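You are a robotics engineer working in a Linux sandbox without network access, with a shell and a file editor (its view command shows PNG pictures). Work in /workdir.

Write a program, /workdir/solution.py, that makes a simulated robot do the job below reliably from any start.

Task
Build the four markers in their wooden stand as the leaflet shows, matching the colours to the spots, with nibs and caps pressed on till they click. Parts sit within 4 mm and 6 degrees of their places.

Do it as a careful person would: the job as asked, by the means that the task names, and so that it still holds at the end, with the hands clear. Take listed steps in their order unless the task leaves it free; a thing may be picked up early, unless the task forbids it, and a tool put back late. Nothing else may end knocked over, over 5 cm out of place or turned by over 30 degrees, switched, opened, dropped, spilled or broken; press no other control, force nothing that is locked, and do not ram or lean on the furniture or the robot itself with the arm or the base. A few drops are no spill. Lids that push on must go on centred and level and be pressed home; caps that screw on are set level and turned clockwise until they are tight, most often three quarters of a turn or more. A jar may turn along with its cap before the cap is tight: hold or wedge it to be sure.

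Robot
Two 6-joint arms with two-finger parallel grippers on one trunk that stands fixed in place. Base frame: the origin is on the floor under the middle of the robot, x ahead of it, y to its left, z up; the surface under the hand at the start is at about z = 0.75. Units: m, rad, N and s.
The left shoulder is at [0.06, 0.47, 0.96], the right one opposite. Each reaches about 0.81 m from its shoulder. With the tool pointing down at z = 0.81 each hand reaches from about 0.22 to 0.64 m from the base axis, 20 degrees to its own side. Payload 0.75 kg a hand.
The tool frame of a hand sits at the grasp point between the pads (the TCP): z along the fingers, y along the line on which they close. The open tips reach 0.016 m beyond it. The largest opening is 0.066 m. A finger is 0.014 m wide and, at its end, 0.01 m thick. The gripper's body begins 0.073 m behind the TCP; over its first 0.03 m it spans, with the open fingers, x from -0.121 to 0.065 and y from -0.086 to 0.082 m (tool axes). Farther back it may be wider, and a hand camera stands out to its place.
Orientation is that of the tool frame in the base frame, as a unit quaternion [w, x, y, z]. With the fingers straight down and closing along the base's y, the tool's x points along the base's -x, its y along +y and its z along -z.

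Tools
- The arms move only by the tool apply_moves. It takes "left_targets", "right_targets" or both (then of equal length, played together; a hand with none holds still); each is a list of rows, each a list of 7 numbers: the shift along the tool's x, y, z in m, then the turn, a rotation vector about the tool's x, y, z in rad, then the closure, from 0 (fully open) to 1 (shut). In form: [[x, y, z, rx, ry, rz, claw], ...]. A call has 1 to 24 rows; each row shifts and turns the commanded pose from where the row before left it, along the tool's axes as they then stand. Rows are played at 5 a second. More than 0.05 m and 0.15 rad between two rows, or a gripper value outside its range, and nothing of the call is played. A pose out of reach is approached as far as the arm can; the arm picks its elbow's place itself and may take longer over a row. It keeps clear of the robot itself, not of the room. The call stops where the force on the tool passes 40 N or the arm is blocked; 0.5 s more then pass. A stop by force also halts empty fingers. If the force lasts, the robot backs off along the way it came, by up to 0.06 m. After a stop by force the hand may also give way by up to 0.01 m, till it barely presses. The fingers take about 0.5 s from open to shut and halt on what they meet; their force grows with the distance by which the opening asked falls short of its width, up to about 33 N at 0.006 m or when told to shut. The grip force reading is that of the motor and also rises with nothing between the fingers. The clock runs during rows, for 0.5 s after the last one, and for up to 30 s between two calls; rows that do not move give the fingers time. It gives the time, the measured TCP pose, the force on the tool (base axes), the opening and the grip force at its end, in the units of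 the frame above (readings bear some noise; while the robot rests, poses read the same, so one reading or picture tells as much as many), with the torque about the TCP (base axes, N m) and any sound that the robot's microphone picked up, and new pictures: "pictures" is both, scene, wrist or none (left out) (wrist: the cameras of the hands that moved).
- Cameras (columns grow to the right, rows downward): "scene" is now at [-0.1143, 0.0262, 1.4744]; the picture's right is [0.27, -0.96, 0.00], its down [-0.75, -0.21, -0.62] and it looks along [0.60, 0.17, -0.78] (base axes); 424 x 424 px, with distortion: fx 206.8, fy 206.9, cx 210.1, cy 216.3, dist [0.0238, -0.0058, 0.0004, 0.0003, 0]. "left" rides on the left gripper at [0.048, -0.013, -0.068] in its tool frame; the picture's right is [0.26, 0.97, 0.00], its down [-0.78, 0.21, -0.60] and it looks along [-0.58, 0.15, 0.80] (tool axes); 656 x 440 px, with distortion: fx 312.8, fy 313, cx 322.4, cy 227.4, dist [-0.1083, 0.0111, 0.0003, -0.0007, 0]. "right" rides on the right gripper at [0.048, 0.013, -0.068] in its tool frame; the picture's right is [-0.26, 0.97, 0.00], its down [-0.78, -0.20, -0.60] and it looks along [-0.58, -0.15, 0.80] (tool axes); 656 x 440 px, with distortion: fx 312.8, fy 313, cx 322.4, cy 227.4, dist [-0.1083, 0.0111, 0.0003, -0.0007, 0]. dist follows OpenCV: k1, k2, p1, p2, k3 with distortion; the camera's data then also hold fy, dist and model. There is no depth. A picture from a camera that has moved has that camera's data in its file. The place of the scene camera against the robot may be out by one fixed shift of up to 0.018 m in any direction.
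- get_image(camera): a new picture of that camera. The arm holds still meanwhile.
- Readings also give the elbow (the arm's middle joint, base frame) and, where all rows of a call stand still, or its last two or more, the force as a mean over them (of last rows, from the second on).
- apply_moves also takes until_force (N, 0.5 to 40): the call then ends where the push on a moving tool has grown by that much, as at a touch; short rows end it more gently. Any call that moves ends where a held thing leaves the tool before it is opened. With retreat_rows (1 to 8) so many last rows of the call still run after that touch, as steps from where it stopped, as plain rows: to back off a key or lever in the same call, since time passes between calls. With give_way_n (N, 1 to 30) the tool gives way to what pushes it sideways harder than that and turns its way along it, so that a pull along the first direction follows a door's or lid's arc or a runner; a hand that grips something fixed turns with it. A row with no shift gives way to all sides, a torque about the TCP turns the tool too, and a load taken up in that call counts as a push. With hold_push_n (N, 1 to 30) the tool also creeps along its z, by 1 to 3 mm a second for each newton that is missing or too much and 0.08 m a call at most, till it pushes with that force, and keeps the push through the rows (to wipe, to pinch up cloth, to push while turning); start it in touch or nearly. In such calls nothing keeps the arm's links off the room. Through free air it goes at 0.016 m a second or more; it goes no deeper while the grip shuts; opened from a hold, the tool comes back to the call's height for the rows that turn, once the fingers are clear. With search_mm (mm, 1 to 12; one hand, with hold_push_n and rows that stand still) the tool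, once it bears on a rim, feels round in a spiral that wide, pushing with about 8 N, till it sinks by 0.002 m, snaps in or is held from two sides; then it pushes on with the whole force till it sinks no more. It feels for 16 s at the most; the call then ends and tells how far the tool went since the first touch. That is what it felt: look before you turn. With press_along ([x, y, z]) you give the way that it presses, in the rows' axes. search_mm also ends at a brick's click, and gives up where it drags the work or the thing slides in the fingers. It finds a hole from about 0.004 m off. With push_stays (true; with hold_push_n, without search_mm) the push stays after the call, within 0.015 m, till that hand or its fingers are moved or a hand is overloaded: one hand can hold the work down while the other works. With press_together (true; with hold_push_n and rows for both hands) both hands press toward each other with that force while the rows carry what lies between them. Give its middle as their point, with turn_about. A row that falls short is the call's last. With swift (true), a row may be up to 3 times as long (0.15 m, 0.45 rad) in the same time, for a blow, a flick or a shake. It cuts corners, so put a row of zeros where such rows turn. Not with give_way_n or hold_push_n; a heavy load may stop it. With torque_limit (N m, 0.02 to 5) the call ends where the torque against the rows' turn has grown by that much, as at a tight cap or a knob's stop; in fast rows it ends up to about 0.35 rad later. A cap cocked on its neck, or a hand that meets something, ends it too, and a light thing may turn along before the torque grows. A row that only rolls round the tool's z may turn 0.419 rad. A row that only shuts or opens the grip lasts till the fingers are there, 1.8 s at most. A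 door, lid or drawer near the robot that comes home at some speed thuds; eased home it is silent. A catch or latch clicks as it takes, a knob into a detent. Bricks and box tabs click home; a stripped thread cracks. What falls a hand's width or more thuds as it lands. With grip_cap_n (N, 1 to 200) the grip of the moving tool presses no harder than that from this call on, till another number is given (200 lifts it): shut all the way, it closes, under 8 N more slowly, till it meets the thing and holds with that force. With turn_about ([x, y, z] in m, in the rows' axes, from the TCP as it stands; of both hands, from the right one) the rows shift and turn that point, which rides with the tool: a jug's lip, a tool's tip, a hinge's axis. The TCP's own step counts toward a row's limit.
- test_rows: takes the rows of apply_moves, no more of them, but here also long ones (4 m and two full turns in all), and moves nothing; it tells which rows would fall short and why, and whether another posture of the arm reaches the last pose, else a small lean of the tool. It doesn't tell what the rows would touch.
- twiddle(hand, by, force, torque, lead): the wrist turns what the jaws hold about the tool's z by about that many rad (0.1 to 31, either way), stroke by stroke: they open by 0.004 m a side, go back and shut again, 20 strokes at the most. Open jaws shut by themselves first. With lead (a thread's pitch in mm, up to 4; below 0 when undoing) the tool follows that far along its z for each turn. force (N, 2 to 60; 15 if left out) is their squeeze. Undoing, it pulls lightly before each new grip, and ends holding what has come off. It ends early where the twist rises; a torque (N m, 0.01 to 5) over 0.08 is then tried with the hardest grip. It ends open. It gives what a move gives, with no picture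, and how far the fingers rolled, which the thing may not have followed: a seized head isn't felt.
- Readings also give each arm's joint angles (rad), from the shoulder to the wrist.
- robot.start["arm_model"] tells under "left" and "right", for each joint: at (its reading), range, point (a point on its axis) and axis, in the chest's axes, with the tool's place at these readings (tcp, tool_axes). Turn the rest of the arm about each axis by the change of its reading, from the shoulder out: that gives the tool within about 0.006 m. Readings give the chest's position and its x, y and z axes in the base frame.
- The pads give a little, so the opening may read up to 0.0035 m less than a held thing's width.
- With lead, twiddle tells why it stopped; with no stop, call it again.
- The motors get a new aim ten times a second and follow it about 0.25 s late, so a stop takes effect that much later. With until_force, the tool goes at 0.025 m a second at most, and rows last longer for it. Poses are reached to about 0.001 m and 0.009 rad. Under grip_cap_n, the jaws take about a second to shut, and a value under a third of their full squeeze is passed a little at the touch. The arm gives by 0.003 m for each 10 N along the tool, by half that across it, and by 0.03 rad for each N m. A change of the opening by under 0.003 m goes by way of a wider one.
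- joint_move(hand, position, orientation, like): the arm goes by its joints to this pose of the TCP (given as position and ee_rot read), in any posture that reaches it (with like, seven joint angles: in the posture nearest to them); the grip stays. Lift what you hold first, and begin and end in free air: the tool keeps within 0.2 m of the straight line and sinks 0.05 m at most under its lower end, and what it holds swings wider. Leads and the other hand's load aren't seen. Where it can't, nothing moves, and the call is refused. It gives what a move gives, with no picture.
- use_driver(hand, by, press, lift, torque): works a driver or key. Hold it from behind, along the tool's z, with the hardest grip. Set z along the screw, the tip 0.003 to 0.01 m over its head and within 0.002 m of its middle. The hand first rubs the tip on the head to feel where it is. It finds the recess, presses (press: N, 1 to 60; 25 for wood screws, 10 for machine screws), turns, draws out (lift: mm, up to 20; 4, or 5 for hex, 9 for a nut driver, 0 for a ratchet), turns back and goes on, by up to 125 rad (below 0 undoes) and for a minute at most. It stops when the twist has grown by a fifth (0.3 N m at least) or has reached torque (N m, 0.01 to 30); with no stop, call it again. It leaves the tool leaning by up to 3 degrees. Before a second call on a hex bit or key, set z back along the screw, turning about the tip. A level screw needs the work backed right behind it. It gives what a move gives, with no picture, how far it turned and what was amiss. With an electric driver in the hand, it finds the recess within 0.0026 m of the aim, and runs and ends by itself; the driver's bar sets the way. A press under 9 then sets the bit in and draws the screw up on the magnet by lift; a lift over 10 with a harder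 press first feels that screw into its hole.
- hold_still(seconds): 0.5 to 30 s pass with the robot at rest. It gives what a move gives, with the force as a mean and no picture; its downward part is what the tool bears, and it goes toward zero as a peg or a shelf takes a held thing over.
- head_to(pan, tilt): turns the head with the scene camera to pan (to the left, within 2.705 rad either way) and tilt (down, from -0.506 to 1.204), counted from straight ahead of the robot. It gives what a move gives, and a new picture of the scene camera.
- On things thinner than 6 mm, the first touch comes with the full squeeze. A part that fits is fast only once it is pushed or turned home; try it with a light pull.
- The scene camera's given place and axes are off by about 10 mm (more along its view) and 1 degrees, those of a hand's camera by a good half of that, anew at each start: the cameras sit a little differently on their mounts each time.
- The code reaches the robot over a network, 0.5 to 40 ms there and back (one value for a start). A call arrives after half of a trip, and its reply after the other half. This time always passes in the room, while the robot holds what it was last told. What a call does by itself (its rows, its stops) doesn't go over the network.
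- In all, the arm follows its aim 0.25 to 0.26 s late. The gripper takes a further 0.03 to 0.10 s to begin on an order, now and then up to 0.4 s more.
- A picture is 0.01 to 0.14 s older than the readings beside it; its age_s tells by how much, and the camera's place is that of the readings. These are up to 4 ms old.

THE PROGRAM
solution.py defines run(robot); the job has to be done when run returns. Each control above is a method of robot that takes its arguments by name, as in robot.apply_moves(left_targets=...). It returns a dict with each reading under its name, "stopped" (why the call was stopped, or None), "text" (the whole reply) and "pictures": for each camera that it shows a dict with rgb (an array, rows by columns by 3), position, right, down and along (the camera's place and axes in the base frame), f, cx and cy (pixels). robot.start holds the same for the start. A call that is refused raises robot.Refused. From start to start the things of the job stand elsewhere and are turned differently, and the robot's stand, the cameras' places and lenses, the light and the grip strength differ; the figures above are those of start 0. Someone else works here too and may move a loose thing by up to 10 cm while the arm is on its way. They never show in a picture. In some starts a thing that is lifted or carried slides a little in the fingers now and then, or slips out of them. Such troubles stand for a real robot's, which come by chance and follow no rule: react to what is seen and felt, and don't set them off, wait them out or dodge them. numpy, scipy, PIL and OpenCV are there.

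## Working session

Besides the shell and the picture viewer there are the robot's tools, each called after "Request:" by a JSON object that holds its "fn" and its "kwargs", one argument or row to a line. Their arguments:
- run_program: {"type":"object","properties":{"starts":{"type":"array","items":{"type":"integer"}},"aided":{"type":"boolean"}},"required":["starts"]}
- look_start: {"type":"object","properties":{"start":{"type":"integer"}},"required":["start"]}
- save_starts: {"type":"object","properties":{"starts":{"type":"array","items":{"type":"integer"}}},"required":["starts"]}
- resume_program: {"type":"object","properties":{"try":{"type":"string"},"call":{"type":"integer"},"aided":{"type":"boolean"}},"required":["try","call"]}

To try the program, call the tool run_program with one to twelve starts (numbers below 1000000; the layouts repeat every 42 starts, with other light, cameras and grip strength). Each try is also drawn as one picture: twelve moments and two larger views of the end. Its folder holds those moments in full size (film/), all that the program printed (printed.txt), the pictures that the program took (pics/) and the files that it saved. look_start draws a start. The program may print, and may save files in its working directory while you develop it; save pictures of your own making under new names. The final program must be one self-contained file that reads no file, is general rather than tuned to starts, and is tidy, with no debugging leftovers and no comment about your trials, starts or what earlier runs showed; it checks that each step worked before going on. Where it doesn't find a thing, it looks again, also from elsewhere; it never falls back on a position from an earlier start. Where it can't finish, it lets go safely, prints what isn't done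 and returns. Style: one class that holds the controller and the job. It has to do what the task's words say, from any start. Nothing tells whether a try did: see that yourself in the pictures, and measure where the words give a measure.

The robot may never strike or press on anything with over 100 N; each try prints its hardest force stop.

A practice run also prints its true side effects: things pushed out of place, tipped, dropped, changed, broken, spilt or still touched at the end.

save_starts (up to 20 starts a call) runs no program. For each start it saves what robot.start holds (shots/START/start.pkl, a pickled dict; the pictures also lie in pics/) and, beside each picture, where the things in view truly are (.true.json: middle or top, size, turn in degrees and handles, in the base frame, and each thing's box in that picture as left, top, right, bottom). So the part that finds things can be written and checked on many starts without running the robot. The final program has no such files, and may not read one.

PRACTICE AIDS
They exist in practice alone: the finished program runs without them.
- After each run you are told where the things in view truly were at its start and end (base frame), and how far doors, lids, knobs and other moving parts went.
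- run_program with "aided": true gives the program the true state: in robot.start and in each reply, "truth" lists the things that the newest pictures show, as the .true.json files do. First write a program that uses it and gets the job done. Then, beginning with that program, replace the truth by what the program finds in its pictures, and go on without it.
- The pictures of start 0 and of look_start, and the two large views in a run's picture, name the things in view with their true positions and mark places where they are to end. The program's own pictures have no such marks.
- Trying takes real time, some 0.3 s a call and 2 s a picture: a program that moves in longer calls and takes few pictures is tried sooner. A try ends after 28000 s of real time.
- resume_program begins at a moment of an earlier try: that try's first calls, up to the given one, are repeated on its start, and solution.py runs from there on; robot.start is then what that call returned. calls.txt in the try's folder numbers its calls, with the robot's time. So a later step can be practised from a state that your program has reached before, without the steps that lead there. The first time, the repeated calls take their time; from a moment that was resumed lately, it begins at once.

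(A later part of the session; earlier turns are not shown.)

```bash
cd /workdir; ls; wc -l src/*.py; cat dev/mk.sh; cat src/a_head.py
```

```text
crop.py
dev
lay.pkl
lay.py
lay2.py
mont.py
pics
runs
shots
solution.py
src
start0
  403 src/a_head.py
  184 src/b_filter.py
  126 src/c_see.py
  204 src/d_move.py
  190 src/e_job.py
 1107 total
#!/bin/bash
# mk.sh [dev tail files]
cd /workdir/src; cat a_head.py b_filter.py c_see.py d_move.py e_job.py > /workdir/solution.py
for f in "$@"; do cat /workdir/dev/$f >> /workdir/solution.py; done
python -c "import ast;ast.parse(open('/workdir/solution.py').read())"
"""Builds the four markers of the kit in their wooden stand.

One Kalman filter holds the errors of both arms and their cameras and the pose of every thing of
the kit. It is fed by fitting the outlines of the things to the pictures of the hand cameras.
The arms are steered joint by joint, allowing for their sag and play.
"""
from functools import cache
from itertools import permutations, product
from types import SimpleNamespace as Record

import cv2
import numpy as np
from numpy.linalg import inv, norm, solve
from scipy.spatial.transform import Rotation

MM, DEG = 1e-3, np.pi / 180
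TABLE = 0.75
UP = np.array([0.0, 0.0, 1.0])

# ---------------------------------------------------------------------------------- rigid motions


def turn(vector):
    return cv2.Rodrigues(np.array(vector, float))[0]


def pose(position=(0, 0, 0), axes=np.eye(3)):
    T = np.eye(4)
    T[:3, :3], T[:3, 3] = axes, position
    return T


def motion(step):
    """The pose made by a shift and a rotation vector."""
    return pose(step[:3], turn(step[3:]))


def step_between(A, B):
    """Shift and rotation vector from pose A to pose B, in the axes of A."""
    T = inv(A) @ B
    return np.r_[T[:3, 3], Rotation.from_matrix(T[:3, :3]).as_rotvec()]


def upright(position=(0, 0, 0), yaw=0.0):
    return pose(position, turn(UP * yaw))


def raised(T, height):
    return pose(UP * height) @ T


def yaw_of(T):
    return np.arctan2(T[1, 0] - T[0, 1], T[0, 0] + T[1, 1])


def apply(T, points):
    """Points in the base of one pose, or of each of a stack of poses."""
    moved = np.asarray(points) @ np.swapaxes(T[..., :3, :3], -1, -2)
    return moved + (T[:3, 3] if T.ndim == 2 else T[..., None, :3, 3])


def adjoint(T):
    R = T[:3, :3]
    return np.block([[R, np.cross(T[:3, 3], R.T).T], [np.zeros((3, 3)), R]])


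def tool_axes(yaw, tilt):
    """Fingers down, swung forward by tilt with the camera below them, then turned by yaw."""
    return turn(UP * yaw) @ turn([0, np.pi - tilt, 0])


def ramp(x, zero, one):
    return np.clip((x - zero) / (one - zero), 0, 1)


# --------------------------------------------------------------------------------------- the arms

SHOULDER = {"left": np.array([0.06, 0.47, 0.96]), "right": np.array([0.06, -0.47, 0.96])}
JOINT_SIGNS = {"left": np.array([-1, 1, 1, -1, 1, -1]), "right": np.ones(6)}
CAMERA_MOUNT = {"left": [0.0474, -0.0127, -0.0682, -0.5438, -0.4179, 1.2641],
                "right": [0.0474, 0.0127, -0.0682, -0.4481, -0.5825, 1.7593]}
JOINT_RANGE = np.array([[-3.05, -1.81, 0.035, -3.05, -1.83, -3.05],
                        [3.05, 1.22, 3.1, 3.05, 2.19, 3.05]])
JOINT_AXES = np.eye(3)[[2, 1, 1, 2, 1, 2]]
UPPER_ARM, FOREARM, HAND = np.array([0.06, 0, 0.3]), 0.3, 0.1997
FULL_OPENING = 0.066
DRIFT = np.array([1.2, 1.2, 1.5, 2, 2, 2]) * 1e-3


def chain(side, q):
    """The tool's pose, each joint's axis and a point on it, and the weight's lever about it."""
    R, place, axes, points = np.eye(3), SHOULDER[side], [], []
    for axis, angle, link in zip(JOINT_AXES, q, (0 * UP, UPPER_ARM, FOREARM * UP, 0 * UP, 0 * UP, HAND * UP)):
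        R = R @ turn(axis * angle)
        axes.append(R @ axis)
        points.append(place)
        place = place + R @ link
    axes, points = np.array(axes), np.array(points)
    masses = ((1.2, points[2], 2), (1.0, points[3], 3), (0.9, place - 0.1 * R[:, 2] - 0.01 * R[:, 0], 6))
    load = sum(kg * np.sum(np.cross(UP, at - points) * axes, 1) * (np.arange(6) < joints)
               for kg, at, joints in masses)
    return Record(T=pose(place, R), axes=axes, points=points, load=load)


def joints_for(side, T, near=np.zeros(6)):
    """The joint angles for tool poses, in the wrist posture closest to near; NaN out of reach."""
    x, y, z = np.moveaxis(T[..., :3, 3] - HAND * T[..., :3, 2] - SHOULDER[side], -1, 0)
    upper, kink = norm(UPPER_ARM), np.arctan2(UPPER_ARM[0], UPPER_ARM[2])
    cosine = (x * x + y * y + z * z - upper ** 2 - FOREARM ** 2) / (2 * upper * FOREARM)
    elbow, waist = np.arccos(np.where(abs(cosine) < 1, cosine, np.nan)), np.arctan2(y, x)
    lean = np.arctan2(np.hypot(x, y), z) - np.arctan2(FOREARM * np.sin(elbow), upper + FOREARM * cosine)
    sin, cos, sin0, cos0 = np.sin(lean + elbow), np.cos(lean + elbow), np.sin(waist), np.cos(waist)
    forearm = np.stack([cos * cos0, cos * sin0, -sin, -sin0, cos0, 0 * sin, sin * cos0, sin * sin0, cos], -1)
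    M = np.moveaxis(forearm.reshape(*T.shape[:-2], 3, 3) @ T[..., :3, :3], (-2, -1), (0, 1))
    one, other = (np.stack([waist, lean - kink, elbow + kink, np.arctan2(s * M[1, 2], s * M[0, 2]),
                            s * np.arccos(np.clip(M[2, 2], -1, 1)), np.arctan2(s * M[2, 1], -s * M[2, 0])], -1)
                  for s in (1, -1))
    return np.where((norm(one - near, axis=-1) <= norm(other - near, axis=-1))[..., None], one, other)


def joint_lag(load, heading):
    """How far each joint comes to rest beyond its command: sag by weight, less friction."""
    sag = np.array([0, 1.5, 0, 0, -1, 0]) + np.array([0, 22, 8, 100, 75, 0]) * load
    friction = np.array([2.7, 7.5, 5.5, 4, 4, 5.5]) + np.array([0, 12, 3.5, 25, 25, 0]) * abs(load)
    return (sag - heading * friction) * 1e-3


# ----------------------------------------------------------------------------------------- shapes

ORANGE, PURPLE, GREEN, BLUE, VIVID, WOOD, DARK, WHITE, OWN = range(9)
COLOUR_NAMES = ("orange", "purple", "green", "blue")
AROUND = np.array([[np.cos(a), np.sin(a)] for a in (np.arange(32) + 0.5) * np.pi / 16])


def ring(z, half_x, half_y=None, corner=None):
    """A rounded rectangle at height z, or a circle."""
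    half_y, corner = half_y or half_x, corner or half_x
    outline = np.sign(AROUND) * [half_x - corner, half_y - corner] + 1.002 * corner * AROUND
    return np.c_[outline, np.full(len(AROUND), z)]


def edge_samples(start, end, normals, colours):
    """Rows of point, direction, the normals and colours of the faces on both sides, and length."""
    length = norm(end - start)
    count = int(np.ceil(length / (3 * MM)))
    return [[*(start + (k + 0.5) / count * (end - start)), *(end - start) / length,
             *normals[0], *normals[1], *colours, length / count] for k in range(count)]


def loft(*levels):
    """A shape through outlines in mm, each given with the colour of the faces above it."""
    V = np.array([outline for outline, _ in levels], float) * MM
    colours = [levels[0][1]] + [colour for _, colour in levels]
    before = np.roll(V, 1, axis=1)
    sides = np.cross((V - before)[1:] + (V - before)[:-1], np.diff(V + before, axis=0))
    sides /= norm(sides, axis=2, keepdims=True)
    flat = np.tile(UP, (1, V.shape[1], 1))
    N = np.concatenate([-flat, sides, flat])
    edges, solids = [], []
    for k, outline in enumerate(V):
        tall = k + 1 < len(V) and V[k + 1, 0, 2] - outline[0, 2] > 1.5 * MM
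        for j, corner in enumerate(outline):
            edges += edge_samples(before[k, j], corner, N[k:k + 2, j], colours[k:k + 2])
            if tall:
                edges += edge_samples(V[k + 1, j], corner, N[k + 1, [j, (j + 1) % len(outline)]],
                                      2 * [colours[k + 1]])
        if tall:
            walls = np.c_[sides[k], np.sum(sides[k] * outline, 1)][::1 if len(outline) < 8 else 2]
            solids.append(np.vstack([walls, [*UP, V[k + 1, 0, 2]], [*-UP, -outline[0, 2]]]))
    low, high = V.min((0, 1)), V.max((0, 1))
    return Record(edges=np.array(edges), solids=solids, middle=(low + high) / 2, radius=norm(high - low) / 2)


def wooden_block(half_x, half_y, height):
    return loft((ring(0, half_x, half_y, 3.3), WOOD), (ring(height - 0.4, half_x, half_y, 3.3), WOOD),
                (ring(height, half_x - 0.4, half_y - 0.4, 2.9), WOOD))


def stand_shape():
    shape = wooden_block(110, 37.5, 36)
    for spot in SPOTS:
        rim = ring(0.1, 8.95) * MM + spot
        for start, end in zip(np.roll(rim, 1, axis=0), rim):
            shape.edges = np.vstack([shape.edges, edge_samples(start, end, (UP, UP), (WOOD, VIVID))])
    return shape


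def finger_shape(sign):
    """A finger with its tip on y = 0; only the flanks near the tip are exact enough to be fitted."""
    levels = []
    for z, back, front, inner, outer in FINGER_SECTIONS:
        corners = np.array([[front, inner, z], [front, outer, z], [back, outer, z], [back, inner, z]])
        levels.append(((corners * [1, sign, 1])[::sign], DARK))
    shape = loft(*levels)
    shape.edges = shape.edges[shape.edges[:, 2] > -18 * MM]
    return shape


FINGER_SECTIONS = ((-68, -28, 30, 4, 26), (-48, -26, 32, 4.5, 26), (-34, -20, 17.5, 4.7, 23),
                   (-19, -14.0, 14.0, 3.25, 16.3), (15, -2.0, 7.9, 0, 1.5))
SPOTS = np.array([[x, -21.5, 36] for x in (-81, -27, 27, 81)]) * MM
HOLES = np.array([[x, 8, 36] for x in (-81, -27, 27, 81)]) * MM
RACK_COLUMNS = np.array([-75, -25, 25, 75]) * MM
RACK_ROWS = {"cap": (-60 * MM, 20 * MM), "nib": (0, 20 * MM), "cartridge": (60 * MM, 5 * MM)}
SHAPES = {
    "stand": stand_shape(),
    "rack": wooden_block(79.8, 94.8, 24.7),
    "leaflet": loft((ring(0, 2, 213, 1), WHITE), (ring(312, 2, 213, 1), WHITE)),
    "barrel": loft((ring(0, 9.4, 9.4, 3.1), OWN), (ring(0.5, 9.9, 9.9, 3.6), OWN),
                   (ring(51.8, 9.9, 9.9, 3.6), WHITE), (ring(66, 9.9, 9.9, 3.6), OWN),
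                   (ring(79.8, 9.9, 9.9, 3.6), OWN), (ring(79.8, 7.35), OWN), (ring(87, 7.35), OWN),
                   (ring(88, 6.35), OWN)),
    "cartridge": loft((ring(0, 3), OWN), (ring(1.9, 4.9), OWN), (ring(92.1, 4.9), OWN), (ring(94, 3), OWN)),
    "nib": loft((ring(0, 10.05), DARK), (ring(25.7, 10.05), DARK), (ring(25.7, 6.3), DARK), (ring(36, 6.3), DARK),
                (ring(44.2, 2.9), WHITE), (ring(49, 2.5), WHITE), (ring(54, 0.6), WHITE)),
    "cap": loft((ring(0, 9.9), OWN), (ring(36, 9.9), OWN), (ring(38, 7.9), OWN)),
}

LENGTH = {"barrel": 88 * MM, "cartridge": 94 * MM, "nib": 54 * MM, "cap": 38 * MM}
RADIUS = {"barrel": 10 * MM, "cartridge": 5 * MM, "nib": 10 * MM, "cap": 10 * MM}
COLOUR_BAND = {"barrel": 52 * MM, "cartridge": 94 * MM, "nib": 36 * MM, "cap": 38 * MM}


def probes(kind):
    """Points of a thing with the colour that they should show (weight > 0) or should not."""
    if kind == "stand":
        rows = [(*spot, VIVID, 4) for spot in SPOTS]
        rows += [(x * MM, y * MM, 36 * MM, WOOD, 1) for x in (-102, -54, 0, 54, 102) for y in (-25, 0, 25)]
        rows += [(x * MM, y * MM, 0, WOOD, -1) for x, y in product((-130, 0, 130), (-60, 0, 60)) if x or y]
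    elif kind == "leaflet":
        rows = [(0, y * MM, z * MM, WHITE, 1) for y in range(-200, 201, 40) for z in (14, 24)]
        rows += [(0, y * MM, z * MM, WHITE, -1) for y in range(-200, 201, 40) for z in (-4, -14)]
        rows += [(0, sign * y * MM, z * MM, WHITE, weight) for sign in (-1, 1) for z in (20, 60)
                 for y, weight in ((180, 1), (205, 1), (222, -1), (245, -1))]
    elif kind == "rack":
        rows = [(RACK_ROWS[part][0], y, z * MM, colour, 3) for y in RACK_COLUMNS for part, z, colour in
                (("cap", 48, VIVID), ("nib", 42, DARK), ("cartridge", 65, VIVID))]
        rows += [(x * MM, y * MM, 25 * MM, WOOD, 1) for x in (-70, -30, 30) for y in (-50, 0, 50)]
    else:
        band, wide = COLOUR_BAND[kind], RADIUS[kind] + 7 * MM
        rows = [(0, 0, z, OWN, 2) for z in np.linspace(0.12, 0.88, 5) * band]
        rows += [(x, 0, z, OWN, -1) for x in (-wide, wide) for z in (0.2 * band, 0.8 * band)]
        rows += {"barrel": [(0, 0, 59 * MM, WHITE, 2), (0, 0, 75 * MM, OWN, 2)],
                 "nib": [(0, 0, 48 * MM, WHITE, 2)]}.get(kind, [])
    return np.array(rows)


def part_balls(kind):
    radius = RADIUS[kind]
    return np.array([(0, 0, z, radius) for z in np.linspace(radius, LENGTH[kind] - radius, 7)])


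@cache
def gripper_balls(side, opening):
    """Balls (x, y, z, radius) in the tool's frame that cover the hand."""
    sections, balls = np.array(FINGER_SECTIONS, float), []
    for z in (11, 5, -2, -10, -19, -30, -42, -55):
        back, front, inner, outer = (np.interp(z, sections[:, 0], sections[:, k]) for k in range(1, 5))
        radius = max(5, (outer - inner) / 2)
        balls += [(x, sign * (opening / MM / 2 + inner + radius), z, radius)
                  for x in (back + radius, (back + front) / 2, front - radius) for sign in (1, -1)]
    camera_y = -14 if side == "left" else 14
    balls += [(52, camera_y, -76, 16), (32, camera_y, -84, 10)]
    balls += [(x, y, -93, 20) for x in (-8, 8) for y in range(-66, 67, 22)]
    balls += [(x, y, -116, 19) for x in (-104, -86) for y in (-8, 8)] + [(-55, 0, -118, 18)]
    balls += [(0, 0, z, 36) for z in (-130, -165, -200)]
    return np.array(balls) * MM


# --------------------------------------------------------------------------------------- pictures


def make_view(picture):
    """A picture with its lens and, for each pixel, how well it fits each colour."""
    image = cv2.GaussianBlur(picture["rgb"].astype(np.float32) / 255, (0, 0), 0.6)
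    hue, sat, val = cv2.split(cv2.cvtColor(image, cv2.COLOR_RGB2HSV))

    def near(centre, width):
        return ramp(abs((hue - centre + 180) % 360 - 180), width + 8, width) * ramp(val, 0.08, 0.16)

    # The mat is a paler blue than the blue parts, and bright light washes all colours out.
    bluish = (near(208, 16) > 0.5) & (sat > 0.08) & (val > 0.45)
    mat = np.median(sat[bluish]) if bluish.sum() > 8000 else 0.25
    rich = sat + 0.08 * ramp(val, 0.9, 1)
    shaded = 0.4 * near(270, 65) * ramp(val, 0.5, 0.4)
    maps = [near(20, 7 + 6 * ramp(val, 0.95, 1)) * ramp(rich, 0.46, 0.56),
            np.maximum(near(297, 36) * ramp(rich, 0.2, 0.3), shaded), near(96, 24) * ramp(rich, 0.3, 0.42),
            np.maximum(near(219, 14) * ramp(sat, mat + 0.08, mat + 0.18), shaded)]
    maps += [np.max(maps, 0), near(40, 20) * ramp(rich, 0.08, 0.16) * ramp(sat, 0.65, 0.55),
             ramp(val, 0.62, 0.45) * ramp(sat * val, 0.18, 0.11), ramp(sat, 0.35, 0.18) * ramp(val, 0.35, 0.5)]
    lens = np.array([[picture["f"], 0, picture["cx"]], [0, picture["fy"], picture["cy"]], [0, 0, 1]])
    return Record(image=image, maps=np.array(maps, np.float32), lens=lens, dist=np.array(picture["dist"], float))


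def project(view, points):
    """Pixels of points given in the camera's axes."""
    x, y = np.moveaxis(points[..., :2] / np.maximum(points[..., 2:], MM), -1, 0)
    r2 = np.minimum(x * x + y * y, 3.5)
    k1, k2, p1, p2, k3 = view.dist
    gain = 1 + r2 * (k1 + r2 * (k2 + r2 * k3))
    bent = np.stack([x * gain + 2 * p1 * x * y + p2 * (r2 + 2 * x * x),
                     y * gain + 2 * p2 * x * y + p1 * (r2 + 2 * y * y)], -1)
    return bent * np.diag(view.lens)[:2] + view.lens[:2, 2]


def in_picture(view, pixels):
    return np.all((pixels > 4) & (pixels < np.array(view.image.shape[1::-1]) - 5), axis=-1)


def on_level(view, eye, pixels, z):
    """Where the rays of the pixels from the camera pose eye meet the height z."""
    flat = cv2.undistortPoints(np.array(pixels, float).reshape(-1, 1, 2), view.lens, view.dist)[:, 0]
    rays = np.c_[flat, np.ones(len(flat))] @ eye[:3, :3].T
    return eye[:3, 3] + rays * ((z - eye[2, 3]) / np.minimum(rays[:, 2:], -0.01))


def sample(image, pixels):
    return cv2.remap(image, pixels.astype(np.float32), None, cv2.INTER_LINEAR, borderMode=cv2.BORDER_REPLICATE)


def blobs(view, colour):
    """The pixels of each patch of a colour."""
    _, labels, stats, _ = cv2.connectedComponentsWithStats((view.maps[colour] > 0.5).astype(np.uint8))
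    patches = []
    for label, (x, y, width, height, area) in enumerate(stats):
        if label and area >= 15:
            patches.append(np.argwhere(labels[y:y + height, x:x + width] == label)[:, ::-1] + [x, y])
    return patches


def hidden(eye, points, things):
    """Which points the things hide from the place eye."""
    covered = np.zeros(len(points), bool)
    rays = points - eye
    for thing in things:
        middle = apply(thing.T, thing.shape.middle) - eye
        along = np.clip(rays @ middle / np.sum(rays * rays, 1), 0, 1)
        close = np.flatnonzero(~covered & (norm(along[:, None] * rays - middle, axis=1) < thing.shape.radius))
        if not len(close):
            continue
        start, ways = (eye - thing.T[:3, 3]) @ thing.T[:3, :3], rays[close] @ thing.T[:3, :3]
        for walls in thing.shape.solids:
            rate = ways @ walls[:, :3].T + 1e-12
            reach = (walls[:, 3] - 0.4 * MM - walls[:, :3] @ start) / rate
            enter = np.where(rate < 0, reach, 0).max(1, initial=0)
            covered[close] |= enter < np.where(rate > 0, reach, 1).min(1, initial=1)
    return covered


def visible_edges(view, eye, thing, things):
    """The outline of a thing as the camera at pose eye should see it."""
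    E, seen = thing.shape.edges, inv(eye) @ thing.T
    sight = inv(seen)[:3, 3] - E[:, :3]
    sight /= norm(sight, axis=1, keepdims=True)
    first, second = np.sum(sight * E[:, 6:9], 1), np.sum(sight * E[:, 9:12], 1)
    rim = (first > 0) != (second > 0)
    border = (first > 0.1) & (second > 0.1) & (E[:, 12] != E[:, 13])
    flipped = np.where(rim, second > 0, np.isin(E[:, 13], (OWN, VIVID)) | (E[:, 12] == WHITE))
    keep = np.flatnonzero(rim | border)
    points = apply(seen, E[keep, :3])
    keep = keep[(points[:, 2] > 0.5 * norm(points[:, :2], axis=1)) & in_picture(view, project(view, points))]
    keep = keep[~hidden(eye[:3, 3], apply(thing.T, E[keep, :3]), things)]
    E, flipped = E[keep], flipped[keep]
    pixels = project(view, apply(seen, E[:, :3]))
    tangents = (project(view, apply(seen, E[:, :3] + 1e-4 * E[:, 3:6])) - pixels) * 1e4
    scale = norm(tangents, axis=1) + 1e-9
    colours = np.where(flipped, E[:, 13], E[:, 12]).astype(int)
    return Record(points=E[:, :3], pixels=pixels, length=scale * E[:, 14],
                  normals=tangents[:, ::-1] * [1, -1] * (np.where(flipped, -1, 1) / scale)[:, None],
                  colours=np.where(colours == OWN, thing.colour, colours))


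def find_edges(view, edges, reach):
    """Adds, for each outline point, the four best steps of colour across it within reach pixels."""
    offsets = np.arange(-reach - 3, reach + 3.1, 0.5)
    across = edges.pixels[:, None] + offsets[:, None] * edges.normals[:, None]
    along = (edges.normals[:, ::-1] * [1, -1])[:, None]
    profile = sum(sample(view.image, across + k * along) for k in (-1, 0, 1)) / 3
    slope = norm(profile[:, 2:] - profile[:, :-2], axis=2)
    fit = np.zeros(across.shape[:2])
    for colour in set(edges.colours):
        fit[edges.colours == colour] = sample(view.maps[colour], across[edges.colours == colour])
    before, peak, after = slope[:, 4:-6], slope[:, 5:-5], slope[:, 6:-4]
    score = (((peak >= before) & (peak > after)) * peak ** 2 / (peak ** 2 + 0.04 ** 2)
             * (0.03 + 0.97 * fit[:, 2:-10]) * (1 - 0.85 * fit[:, 10:-2]))
    where = offsets[6:-6] + np.clip(0.25 * (before - after) / np.minimum(before - 2 * peak + after, -1e-9), -1, 1)
    best = np.argsort(-score, axis=1)[:, :4]
    edges.found, edges.score = np.take_along_axis(where, best, 1), np.take_along_axis(score, best, 1)


def edge_errors(view, seen, edges, blur):
    """Distance to the found edges, its weight, and its change with a step of the thing."""
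    points = apply(seen, edges.points)
    pixels = project(view, points)
    gain = np.stack([np.sum((project(view, points + 1e-5 * axis) - pixels) * edges.normals, 1) * 1e5
                     for axis in seen[:3, :3].T], 1)
    errors = edges.found - np.sum((pixels - edges.pixels) * edges.normals, 1)[:, None]
    weights = edges.score * np.exp(-0.5 * (errors / blur) ** 2)
    total = weights.sum(1)
    return (np.sum(weights * errors, 1) / (total + 1e-9), total / (total + 0.1),
            np.c_[gain, np.cross(edges.points, gain)])
```

```bash
cd /workdir; cat src/b_filter.py src/c_see.py
```

```text
GOOD_FIT, SURE_FIT = 0.5, 0.62


def spread(shift, tilt, lift=None, spin=None):
    """Standard deviations of a pose, from mm and degrees."""
    return np.r_[np.array([shift, shift, shift if lift is None else lift]) * MM,
                 np.array([tilt, tilt, tilt if spin is None else spin]) * DEG]


# Ways to hold a part: tilt of the fingers against its axis in degrees, then height on the part and
# distance beyond the TCP in mm.
GRIPS = {
    "barrel": [*product((60, 70, 80, 90), (46, 58, 69), [8]), *product((20, 35, 50), [69], [2])],
    "cartridge": [*product((15, 25, 35, 45, 55), (70, 84), [2]), *product((60, 75, 90), [66], [13])],
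    "nib": [*product((15, 25, 35, 45, 55), [23], [2]), *product((60, 75), [17], [8])],
    "cap": [*product((15, 25, 35, 45, 55), [25], [2]), *product((60, 75), [22], [8])],
}
DROPS = {"barrel": (2, 12, 22), "cartridge": (18, 28, 42), "nib": (0,), "cap": (0,)}
LIFT = {"barrel": 45 * MM, "cartridge": 30 * MM, "nib": 25 * MM, "cap": 25 * MM}
# Height of each part's lower end in a finished marker, and of the first thing that it can meet.
SEATS = {"barrel": (0, 36 * MM), "cartridge": (3 * MM, 88 * MM), "nib": (80 * MM, 97 * MM),
         "cap": (105.7 * MM, 134 * MM)}


class Setback(Exception):
    """A step that did not work out."""


class MarkerBuilder:
    def __init__(self, robot):
        self.robot = robot
        self.state, self.covariance = np.zeros(0), np.zeros((0, 0))
        self.frames, self.parts = [], []
        self.stand = self.rack = self.tray = self.leaflet = self.hole_colours = None
        self.arms = [self.add_arm(side) for side in SHOULDER]
        self.read(robot.start)

    # ---------------------------------------------------------------------------------- the filter

    def add_slots(self, deviations):
        slots = len(self.state) + np.arange(len(deviations))
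        self.state = np.pad(self.state, (0, len(slots)))
        self.covariance = np.pad(self.covariance, (0, len(slots)))
        self.covariance[slots, slots] = np.square(deviations)
        return slots

    def add_frame(self, kind, parent, base, deviations, shape=None, colour=VIVID):
        frame = Record(kind=kind, parent=parent, base=base, slots=self.add_slots(deviations), T=None,
                       shape=shape, colour=colour, lost=False, seen=None)
        self.frames.append(frame)
        return frame

    def add_arm(self, side):
        arm = Record(kind="arm", side=side, parent=None, shape=None, held=None, T=None, q=np.zeros(6),
                     command=None, heading=np.zeros(6), trim=np.zeros((2, 6)), opening=FULL_OPENING,
                     offsets=self.add_slots([0.02, 0.015, 0.015, 0.04, 0.04, 0.06]),
                     flex=self.add_slots([0, 0.006, 0.012, 0.05, 0.05, 0]), drift=self.add_slots(DRIFT))
        self.frames.append(arm)
        arm.camera = self.add_frame("camera", arm, motion(CAMERA_MOUNT[side]), spread(3.6, 0.3, 6, 0.4))
        arm.fingers = [self.add_frame("finger", arm, pose(), spread(0.15, 0.1), finger_shape(sign), DARK)
                       for sign in (1, -1)]
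        return arm

    def joint_error(self, arm, load):
        """True joint angles less their readings."""
        return self.state[arm.offsets] + self.state[arm.flex] * load + self.state[arm.drift]

    def refresh(self):
        """Works out every frame's pose T in the base frame."""
        def locate(frame):
            if frame.T is None:
                frame.T = frame.base @ motion(self.state[frame.slots])
                if frame.parent:
                    frame.T = locate(frame.parent) @ frame.T
            return frame.T

        for frame in self.frames:
            frame.T = None
        for arm in self.arms:
            arm.chain = chain(arm.side, arm.q + self.joint_error(arm, arm.load))
            arm.T = arm.chain.T
        for frame in self.frames:
            locate(frame)

    def sensitivity(self, frame):
        """The twist of a frame, about the base's origin, for each entry of the state."""
        if frame is None:
            return np.zeros((6, len(self.state)))
        J = self.sensitivity(frame.parent)
        if frame.kind == "arm":
            screws = np.c_[np.cross(frame.chain.points, frame.chain.axes), frame.chain.axes].T
            J[:, frame.offsets], J[:, frame.drift], J[:, frame.flex] = screws, screws, screws * frame.load
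        else:
            J[:, frame.slots] = adjoint(frame.T)
        return J

    def relative_sensitivity(self, frame, other):
        return adjoint(inv(frame.T)) @ (self.sensitivity(frame) - self.sensitivity(other))

    def absorb(self, H, information):
        """Shrinks the covariance by a measurement that the state has already followed."""
        PH = self.covariance @ H.T
        self.covariance -= PH @ solve(np.eye(len(H)) + information @ H @ PH, information) @ PH.T
        self.covariance = (self.covariance + self.covariance.T) / 2
        for frame in self.frames:
            if frame.kind != "arm":
                frame.base = frame.base @ motion(self.state[frame.slots])
                self.state[frame.slots] = 0

    def loosen(self, thing, deviations, axes=None):
        """Allows for a thing having moved, along its own axes or the given ones."""
        M = np.eye(6) if axes is None else np.kron(np.eye(2), thing.T[:3, :3].T @ axes)
        self.covariance[np.ix_(thing.slots, thing.slots)] += M @ np.diag(np.square(deviations)) @ M.T

    def put(self, thing, parent, base, deviations, axes=None):
        """Forgets where a thing was and sets it anew on a parent frame."""
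        thing.parent, thing.base, thing.lost = parent, base, False
        self.covariance[thing.slots, :] = self.covariance[:, thing.slots] = 0
        self.refresh()
        self.loosen(thing, deviations, axes)

    def read(self, reply):
        """Takes in the readings; the errors that no model explains fade as a joint travels."""
        for arm in self.arms:
            q = np.delete(reply[arm.side + "_joint angles"], 2) * JOINT_SIGNS[arm.side]
            kept = np.exp(-abs(q - arm.q) / 0.3 - 0.1 * (abs(q - arm.q) > 1e-3))
            self.state[arm.drift] *= kept
            self.covariance[arm.drift, :] *= kept[:, None]
            self.covariance[:, arm.drift] *= kept
            self.covariance[arm.drift, arm.drift] += (1 - kept ** 2) * DRIFT ** 2
            arm.q, arm.load, arm.width = q, chain(arm.side, q).load, reply[arm.side + "_width"]
            for finger, sign in zip(arm.fingers, (1, -1)):
                finger.base[1, 3] += sign * (arm.width - getattr(finger, "width", 0)) / 2
                finger.width = arm.width
        self.refresh()

    # -------------------------------------------------------------------------------------- seeing

    def solids(self):
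        return [frame for frame in self.frames if frame.shape and not frame.lost]

    def match(self, view, thing, least=GOOD_FIT):
        """Fits a thing's outline to a picture and keeps the fit if it is good enough.

        Returns the share of the outline that was found, or None if too little of it is in view.
        """
        camera, before = view.camera, self.state.copy()
        blur, share = None, None
        while blur is None or blur > 0.8:
            edges = visible_edges(view, camera.T, thing, self.solids())
            if edges.length.sum() < 40:
                share = None
                break
            H = self.relative_sensitivity(thing, camera)
            PH = self.covariance @ H.T
            S = H @ PH
            if blur is None:
                edges.found = edges.score = np.zeros((len(edges.points), 1))
                J = edge_errors(view, inv(camera.T) @ thing.T, edges, 1)[2]
                blur = np.clip(3 * np.sqrt(np.percentile(np.sum(J @ S * J, 1), 85)), 3, 26)
            blur = max(blur / 2, 0.8)
            find_edges(view, edges, int(2.5 * blur) + 2)
            for _ in range(3):
                error, weight, J = edge_errors(view, inv(camera.T) @ thing.T, edges, blur)
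                share = np.average(weight, weights=edges.length)
                weight = weight * np.minimum(edges.length / 6, 1) / blur ** 2
                # The outline may look wider or narrower as a whole, and no model is exact.
                common = J.T @ weight / (weight.sum() + 1 / 0.25 ** 2)
                A = J.T @ (J * weight[:, None]) - np.outer(common, J.T @ weight)
                b = J.T @ (weight * error) - common * (weight @ error)
                damping = inv(np.eye(6) + A * spread(0.1, 0.05) ** 2)
                A, b = damping @ A, damping @ b
                dual = solve(np.eye(6) + A @ S, b + A @ H @ (self.state - before))
                self.state = before + PH @ dual
                self.refresh()
        if share is not None and dual @ S @ dual > 30:
            share = 0.0
        if share is not None and share >= least:
            self.absorb(H, A)
        else:
            self.state = before
            self.refresh()
        return share

    def picture(self, arm):
        view = make_view(self.robot.get_image(camera=arm.side)["pictures"][arm.side])
        view.camera = arm.camera
        return view

    def unsettle(self, thing, shift, angle):
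        """Allows for a slide over the table, or between the pads, by mm and degrees."""
        if thing.parent in self.arms:
            self.loosen(thing, np.array([shift * MM, 0, shift * MM, 0, angle * DEG, 0]), thing.parent.T[:3, :3])
        elif thing.parent is None:
            self.loosen(thing, spread(shift, 0, 0, angle), np.eye(3))
        else:
            self.loosen(thing, spread(shift / 10, angle / 3, shift, 0))

    def follow(self, view, thing):
        """Like match, but tries again with more leeway; False if the thing is not there."""
        share = self.match(view, thing)
        if share is None or share >= GOOD_FIT:
            return share and True
        if thing is not self.rack:
            covariance = self.covariance.copy()
            self.unsettle(thing, 8, 8)
            if (self.match(view, thing, SURE_FIT) or 0) >= SURE_FIT:
                return True
            self.covariance = covariance
        return False if share < 0.3 else None

    def look(self, arm):
        """Takes a picture and corrects all that it shows. Each thing's seen tells the outcome."""
        view = self.picture(arm)
        if self.stand and self.follow(view, self.stand) is False:
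            self.find(view, self.stand)
        if self.rack:
            self.follow(view, self.rack)
        for part in self.parts:
            part.seen = None if part.lost else self.follow(view, part)
        view.eye = arm.camera.T
        return view

    def colour_at(self, view, points, colours):
        """How well the places show the colours; not a number where they cannot be seen."""
        local = apply(inv(view.camera.T), points)
        pixels = project(view, local)
        shown = in_picture(view, pixels) & (local[..., 2] > 0)
        shown[shown] = ~hidden(view.camera.T[:3, 3], points[shown], view.camera.parent.fingers)
        columns, rows = np.moveaxis(np.where(shown[..., None], pixels + 0.5, 0).astype(int), -1, 0)
        return np.where(shown, view.maps[colours, rows, columns], np.nan)

    def block_guesses(self, view, marks):
        """Poses of a block that put two of its marks on two coloured patches."""
        patches = [on_level(view, view.camera.T, patch, TABLE + marks[0, 2])
                   for colour in range(4) for patch in blobs(view, colour)]
        centres = [patch.mean(0) for patch in patches if np.ptp(patch, axis=0).max() < 0.06]
        for (a, b), (m, n) in product(permutations(centres, 2), zip(marks, marks[1:])):
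            if abs(norm(b - a) / norm(n - m) - 1) < 0.13:
                T = upright(yaw=np.arctan2(*(b - a)[1::-1]) - np.arctan2(*(n - m)[1::-1]))
                yield pose((a + b) / 2 - apply(T, (m + n) / 2), T[:3, :3])

    def part_guesses(self, view, part):
        """Poses of a part, lying or standing, on each patch of its colour."""
        middle = COLOUR_BAND[part.kind] / 2
        others = [other for other in self.parts if other is not part and not other.lost
                  and other.colour == part.colour]
        for patch in blobs(view, part.colour):
            centre = on_level(view, view.camera.T, patch, TABLE + RADIUS[part.kind] + 8 * MM).mean(0)
            if hidden(view.camera.T[:3, 3], centre[None], others)[0]:
                continue
            for yaw in np.arange(36) * 10 * DEG:
                yield upright(centre, yaw) @ motion([0, 0, 0, np.pi / 2, 0, 0]) @ pose(-middle * UP)
            centre = on_level(view, view.camera.T, patch, TABLE + middle).mean(0)
            yield pose(centre - middle * UP)

    def find(self, view, thing):
        """Searches a whole picture for a thing. It stays as it was if it is not found."""
        if thing.kind == "stand":
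            guesses = self.block_guesses(view, SPOTS)
        elif thing.kind == "rack":
            guesses = self.block_guesses(view, np.array([[RACK_ROWS["cap"][0], y, 45 * MM] for y in RACK_COLUMNS]))
        else:
            guesses = self.part_guesses(view, thing)
        guesses = np.array([T for T in guesses if self.before_leaflet(T[:3, 3])]).reshape(-1, 4, 4)
        marks = probes(thing.kind)
        colours = np.where(marks[:, 3] == OWN, thing.colour, marks[:, 3]).astype(int)
        fits = self.colour_at(view, apply(guesses, marks[:, :3]), colours)
        scores = np.nansum((2 * fits - 1) * marks[:, 4], 1) / abs(marks[:, 4]).sum()
        kept = thing.parent, thing.base, thing.lost, self.covariance.copy()

        def attempt(k, least):
            lying = guesses[k][2, 2] < 0.5
            self.put(thing, None, guesses[k], spread(6, 1.5, 8, 8) if lying else spread(7, 0.05, 0.2, 4), np.eye(3))
            return self.match(view, thing, least) or 0

        shown = np.isfinite(fits).mean(1) > 0.85
        likely = [k for k in np.argsort(-scores) if scores[k] > 0.5 and shown[k]][:6]
        if likely and attempt(max(likely, key=lambda k: attempt(k, 2) + 0.3 * scores[k]), SURE_FIT) >= SURE_FIT:
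            return True
        thing.parent, thing.base, thing.lost, self.covariance = kept
        self.refresh()
        return False

    def before_leaflet(self, point):
        return point[0] < 0.8 if self.leaflet is None else apply(inv(self.leaflet.T), point)[0] < 0

    def find_leaflet(self, views):
        """The leaflet leans behind the kit: a white board whose foot borders on mat or wood."""
        marks, best = probes("leaflet"), np.array([self.rack.T[0, 3] + 0.15, self.stand.T[1, 3], 0])
        for view in views:
            hsv = cv2.cvtColor(view.image, cv2.COLOR_RGB2HSV)
            view.paper = (1 - 2 * ramp(hsv[..., 1], 0.08, 0.16)) * (hsv[..., 2] > 0.35)
        for step, counts in (([12 * MM, 30 * MM, 3 * DEG], (9, 7, 4)), ([3 * MM, 8 * MM, 0.8 * DEG], (4, 4, 4))):
            places = best + np.array(list(product(*(range(-n, n + 1) for n in counts)))) * step
            poses = np.array([upright([x, y, TABLE], yaw) for x, y, yaw in places]) @ motion([0, 0, 0, 0, 0.53, 0])
            points, score = apply(poses, marks[:, :3]), 0
            for view in views:
                pixels = project(view, apply(inv(view.eye), points))
                score += (sample(view.paper, pixels) * in_picture(view, pixels)) @ marks[:, 4]
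            best = places[np.argmax(score)]
        self.leaflet = self.add_frame("leaflet", None, poses[np.argmax(score)], np.zeros(6), SHAPES["leaflet"])
        self.refresh()

    def read_colours(self, view, places):
        """Which of the four colours each of four places shows, or None if that is not clear."""
        fits = np.array([self.colour_at(view, places, colour) for colour in range(4)])
        order = max(permutations(range(4)), key=lambda order: np.nansum(fits[order, range(4)]))
        return order if np.sum(fits[order, range(4)] > 0.4) >= 3 else None
```

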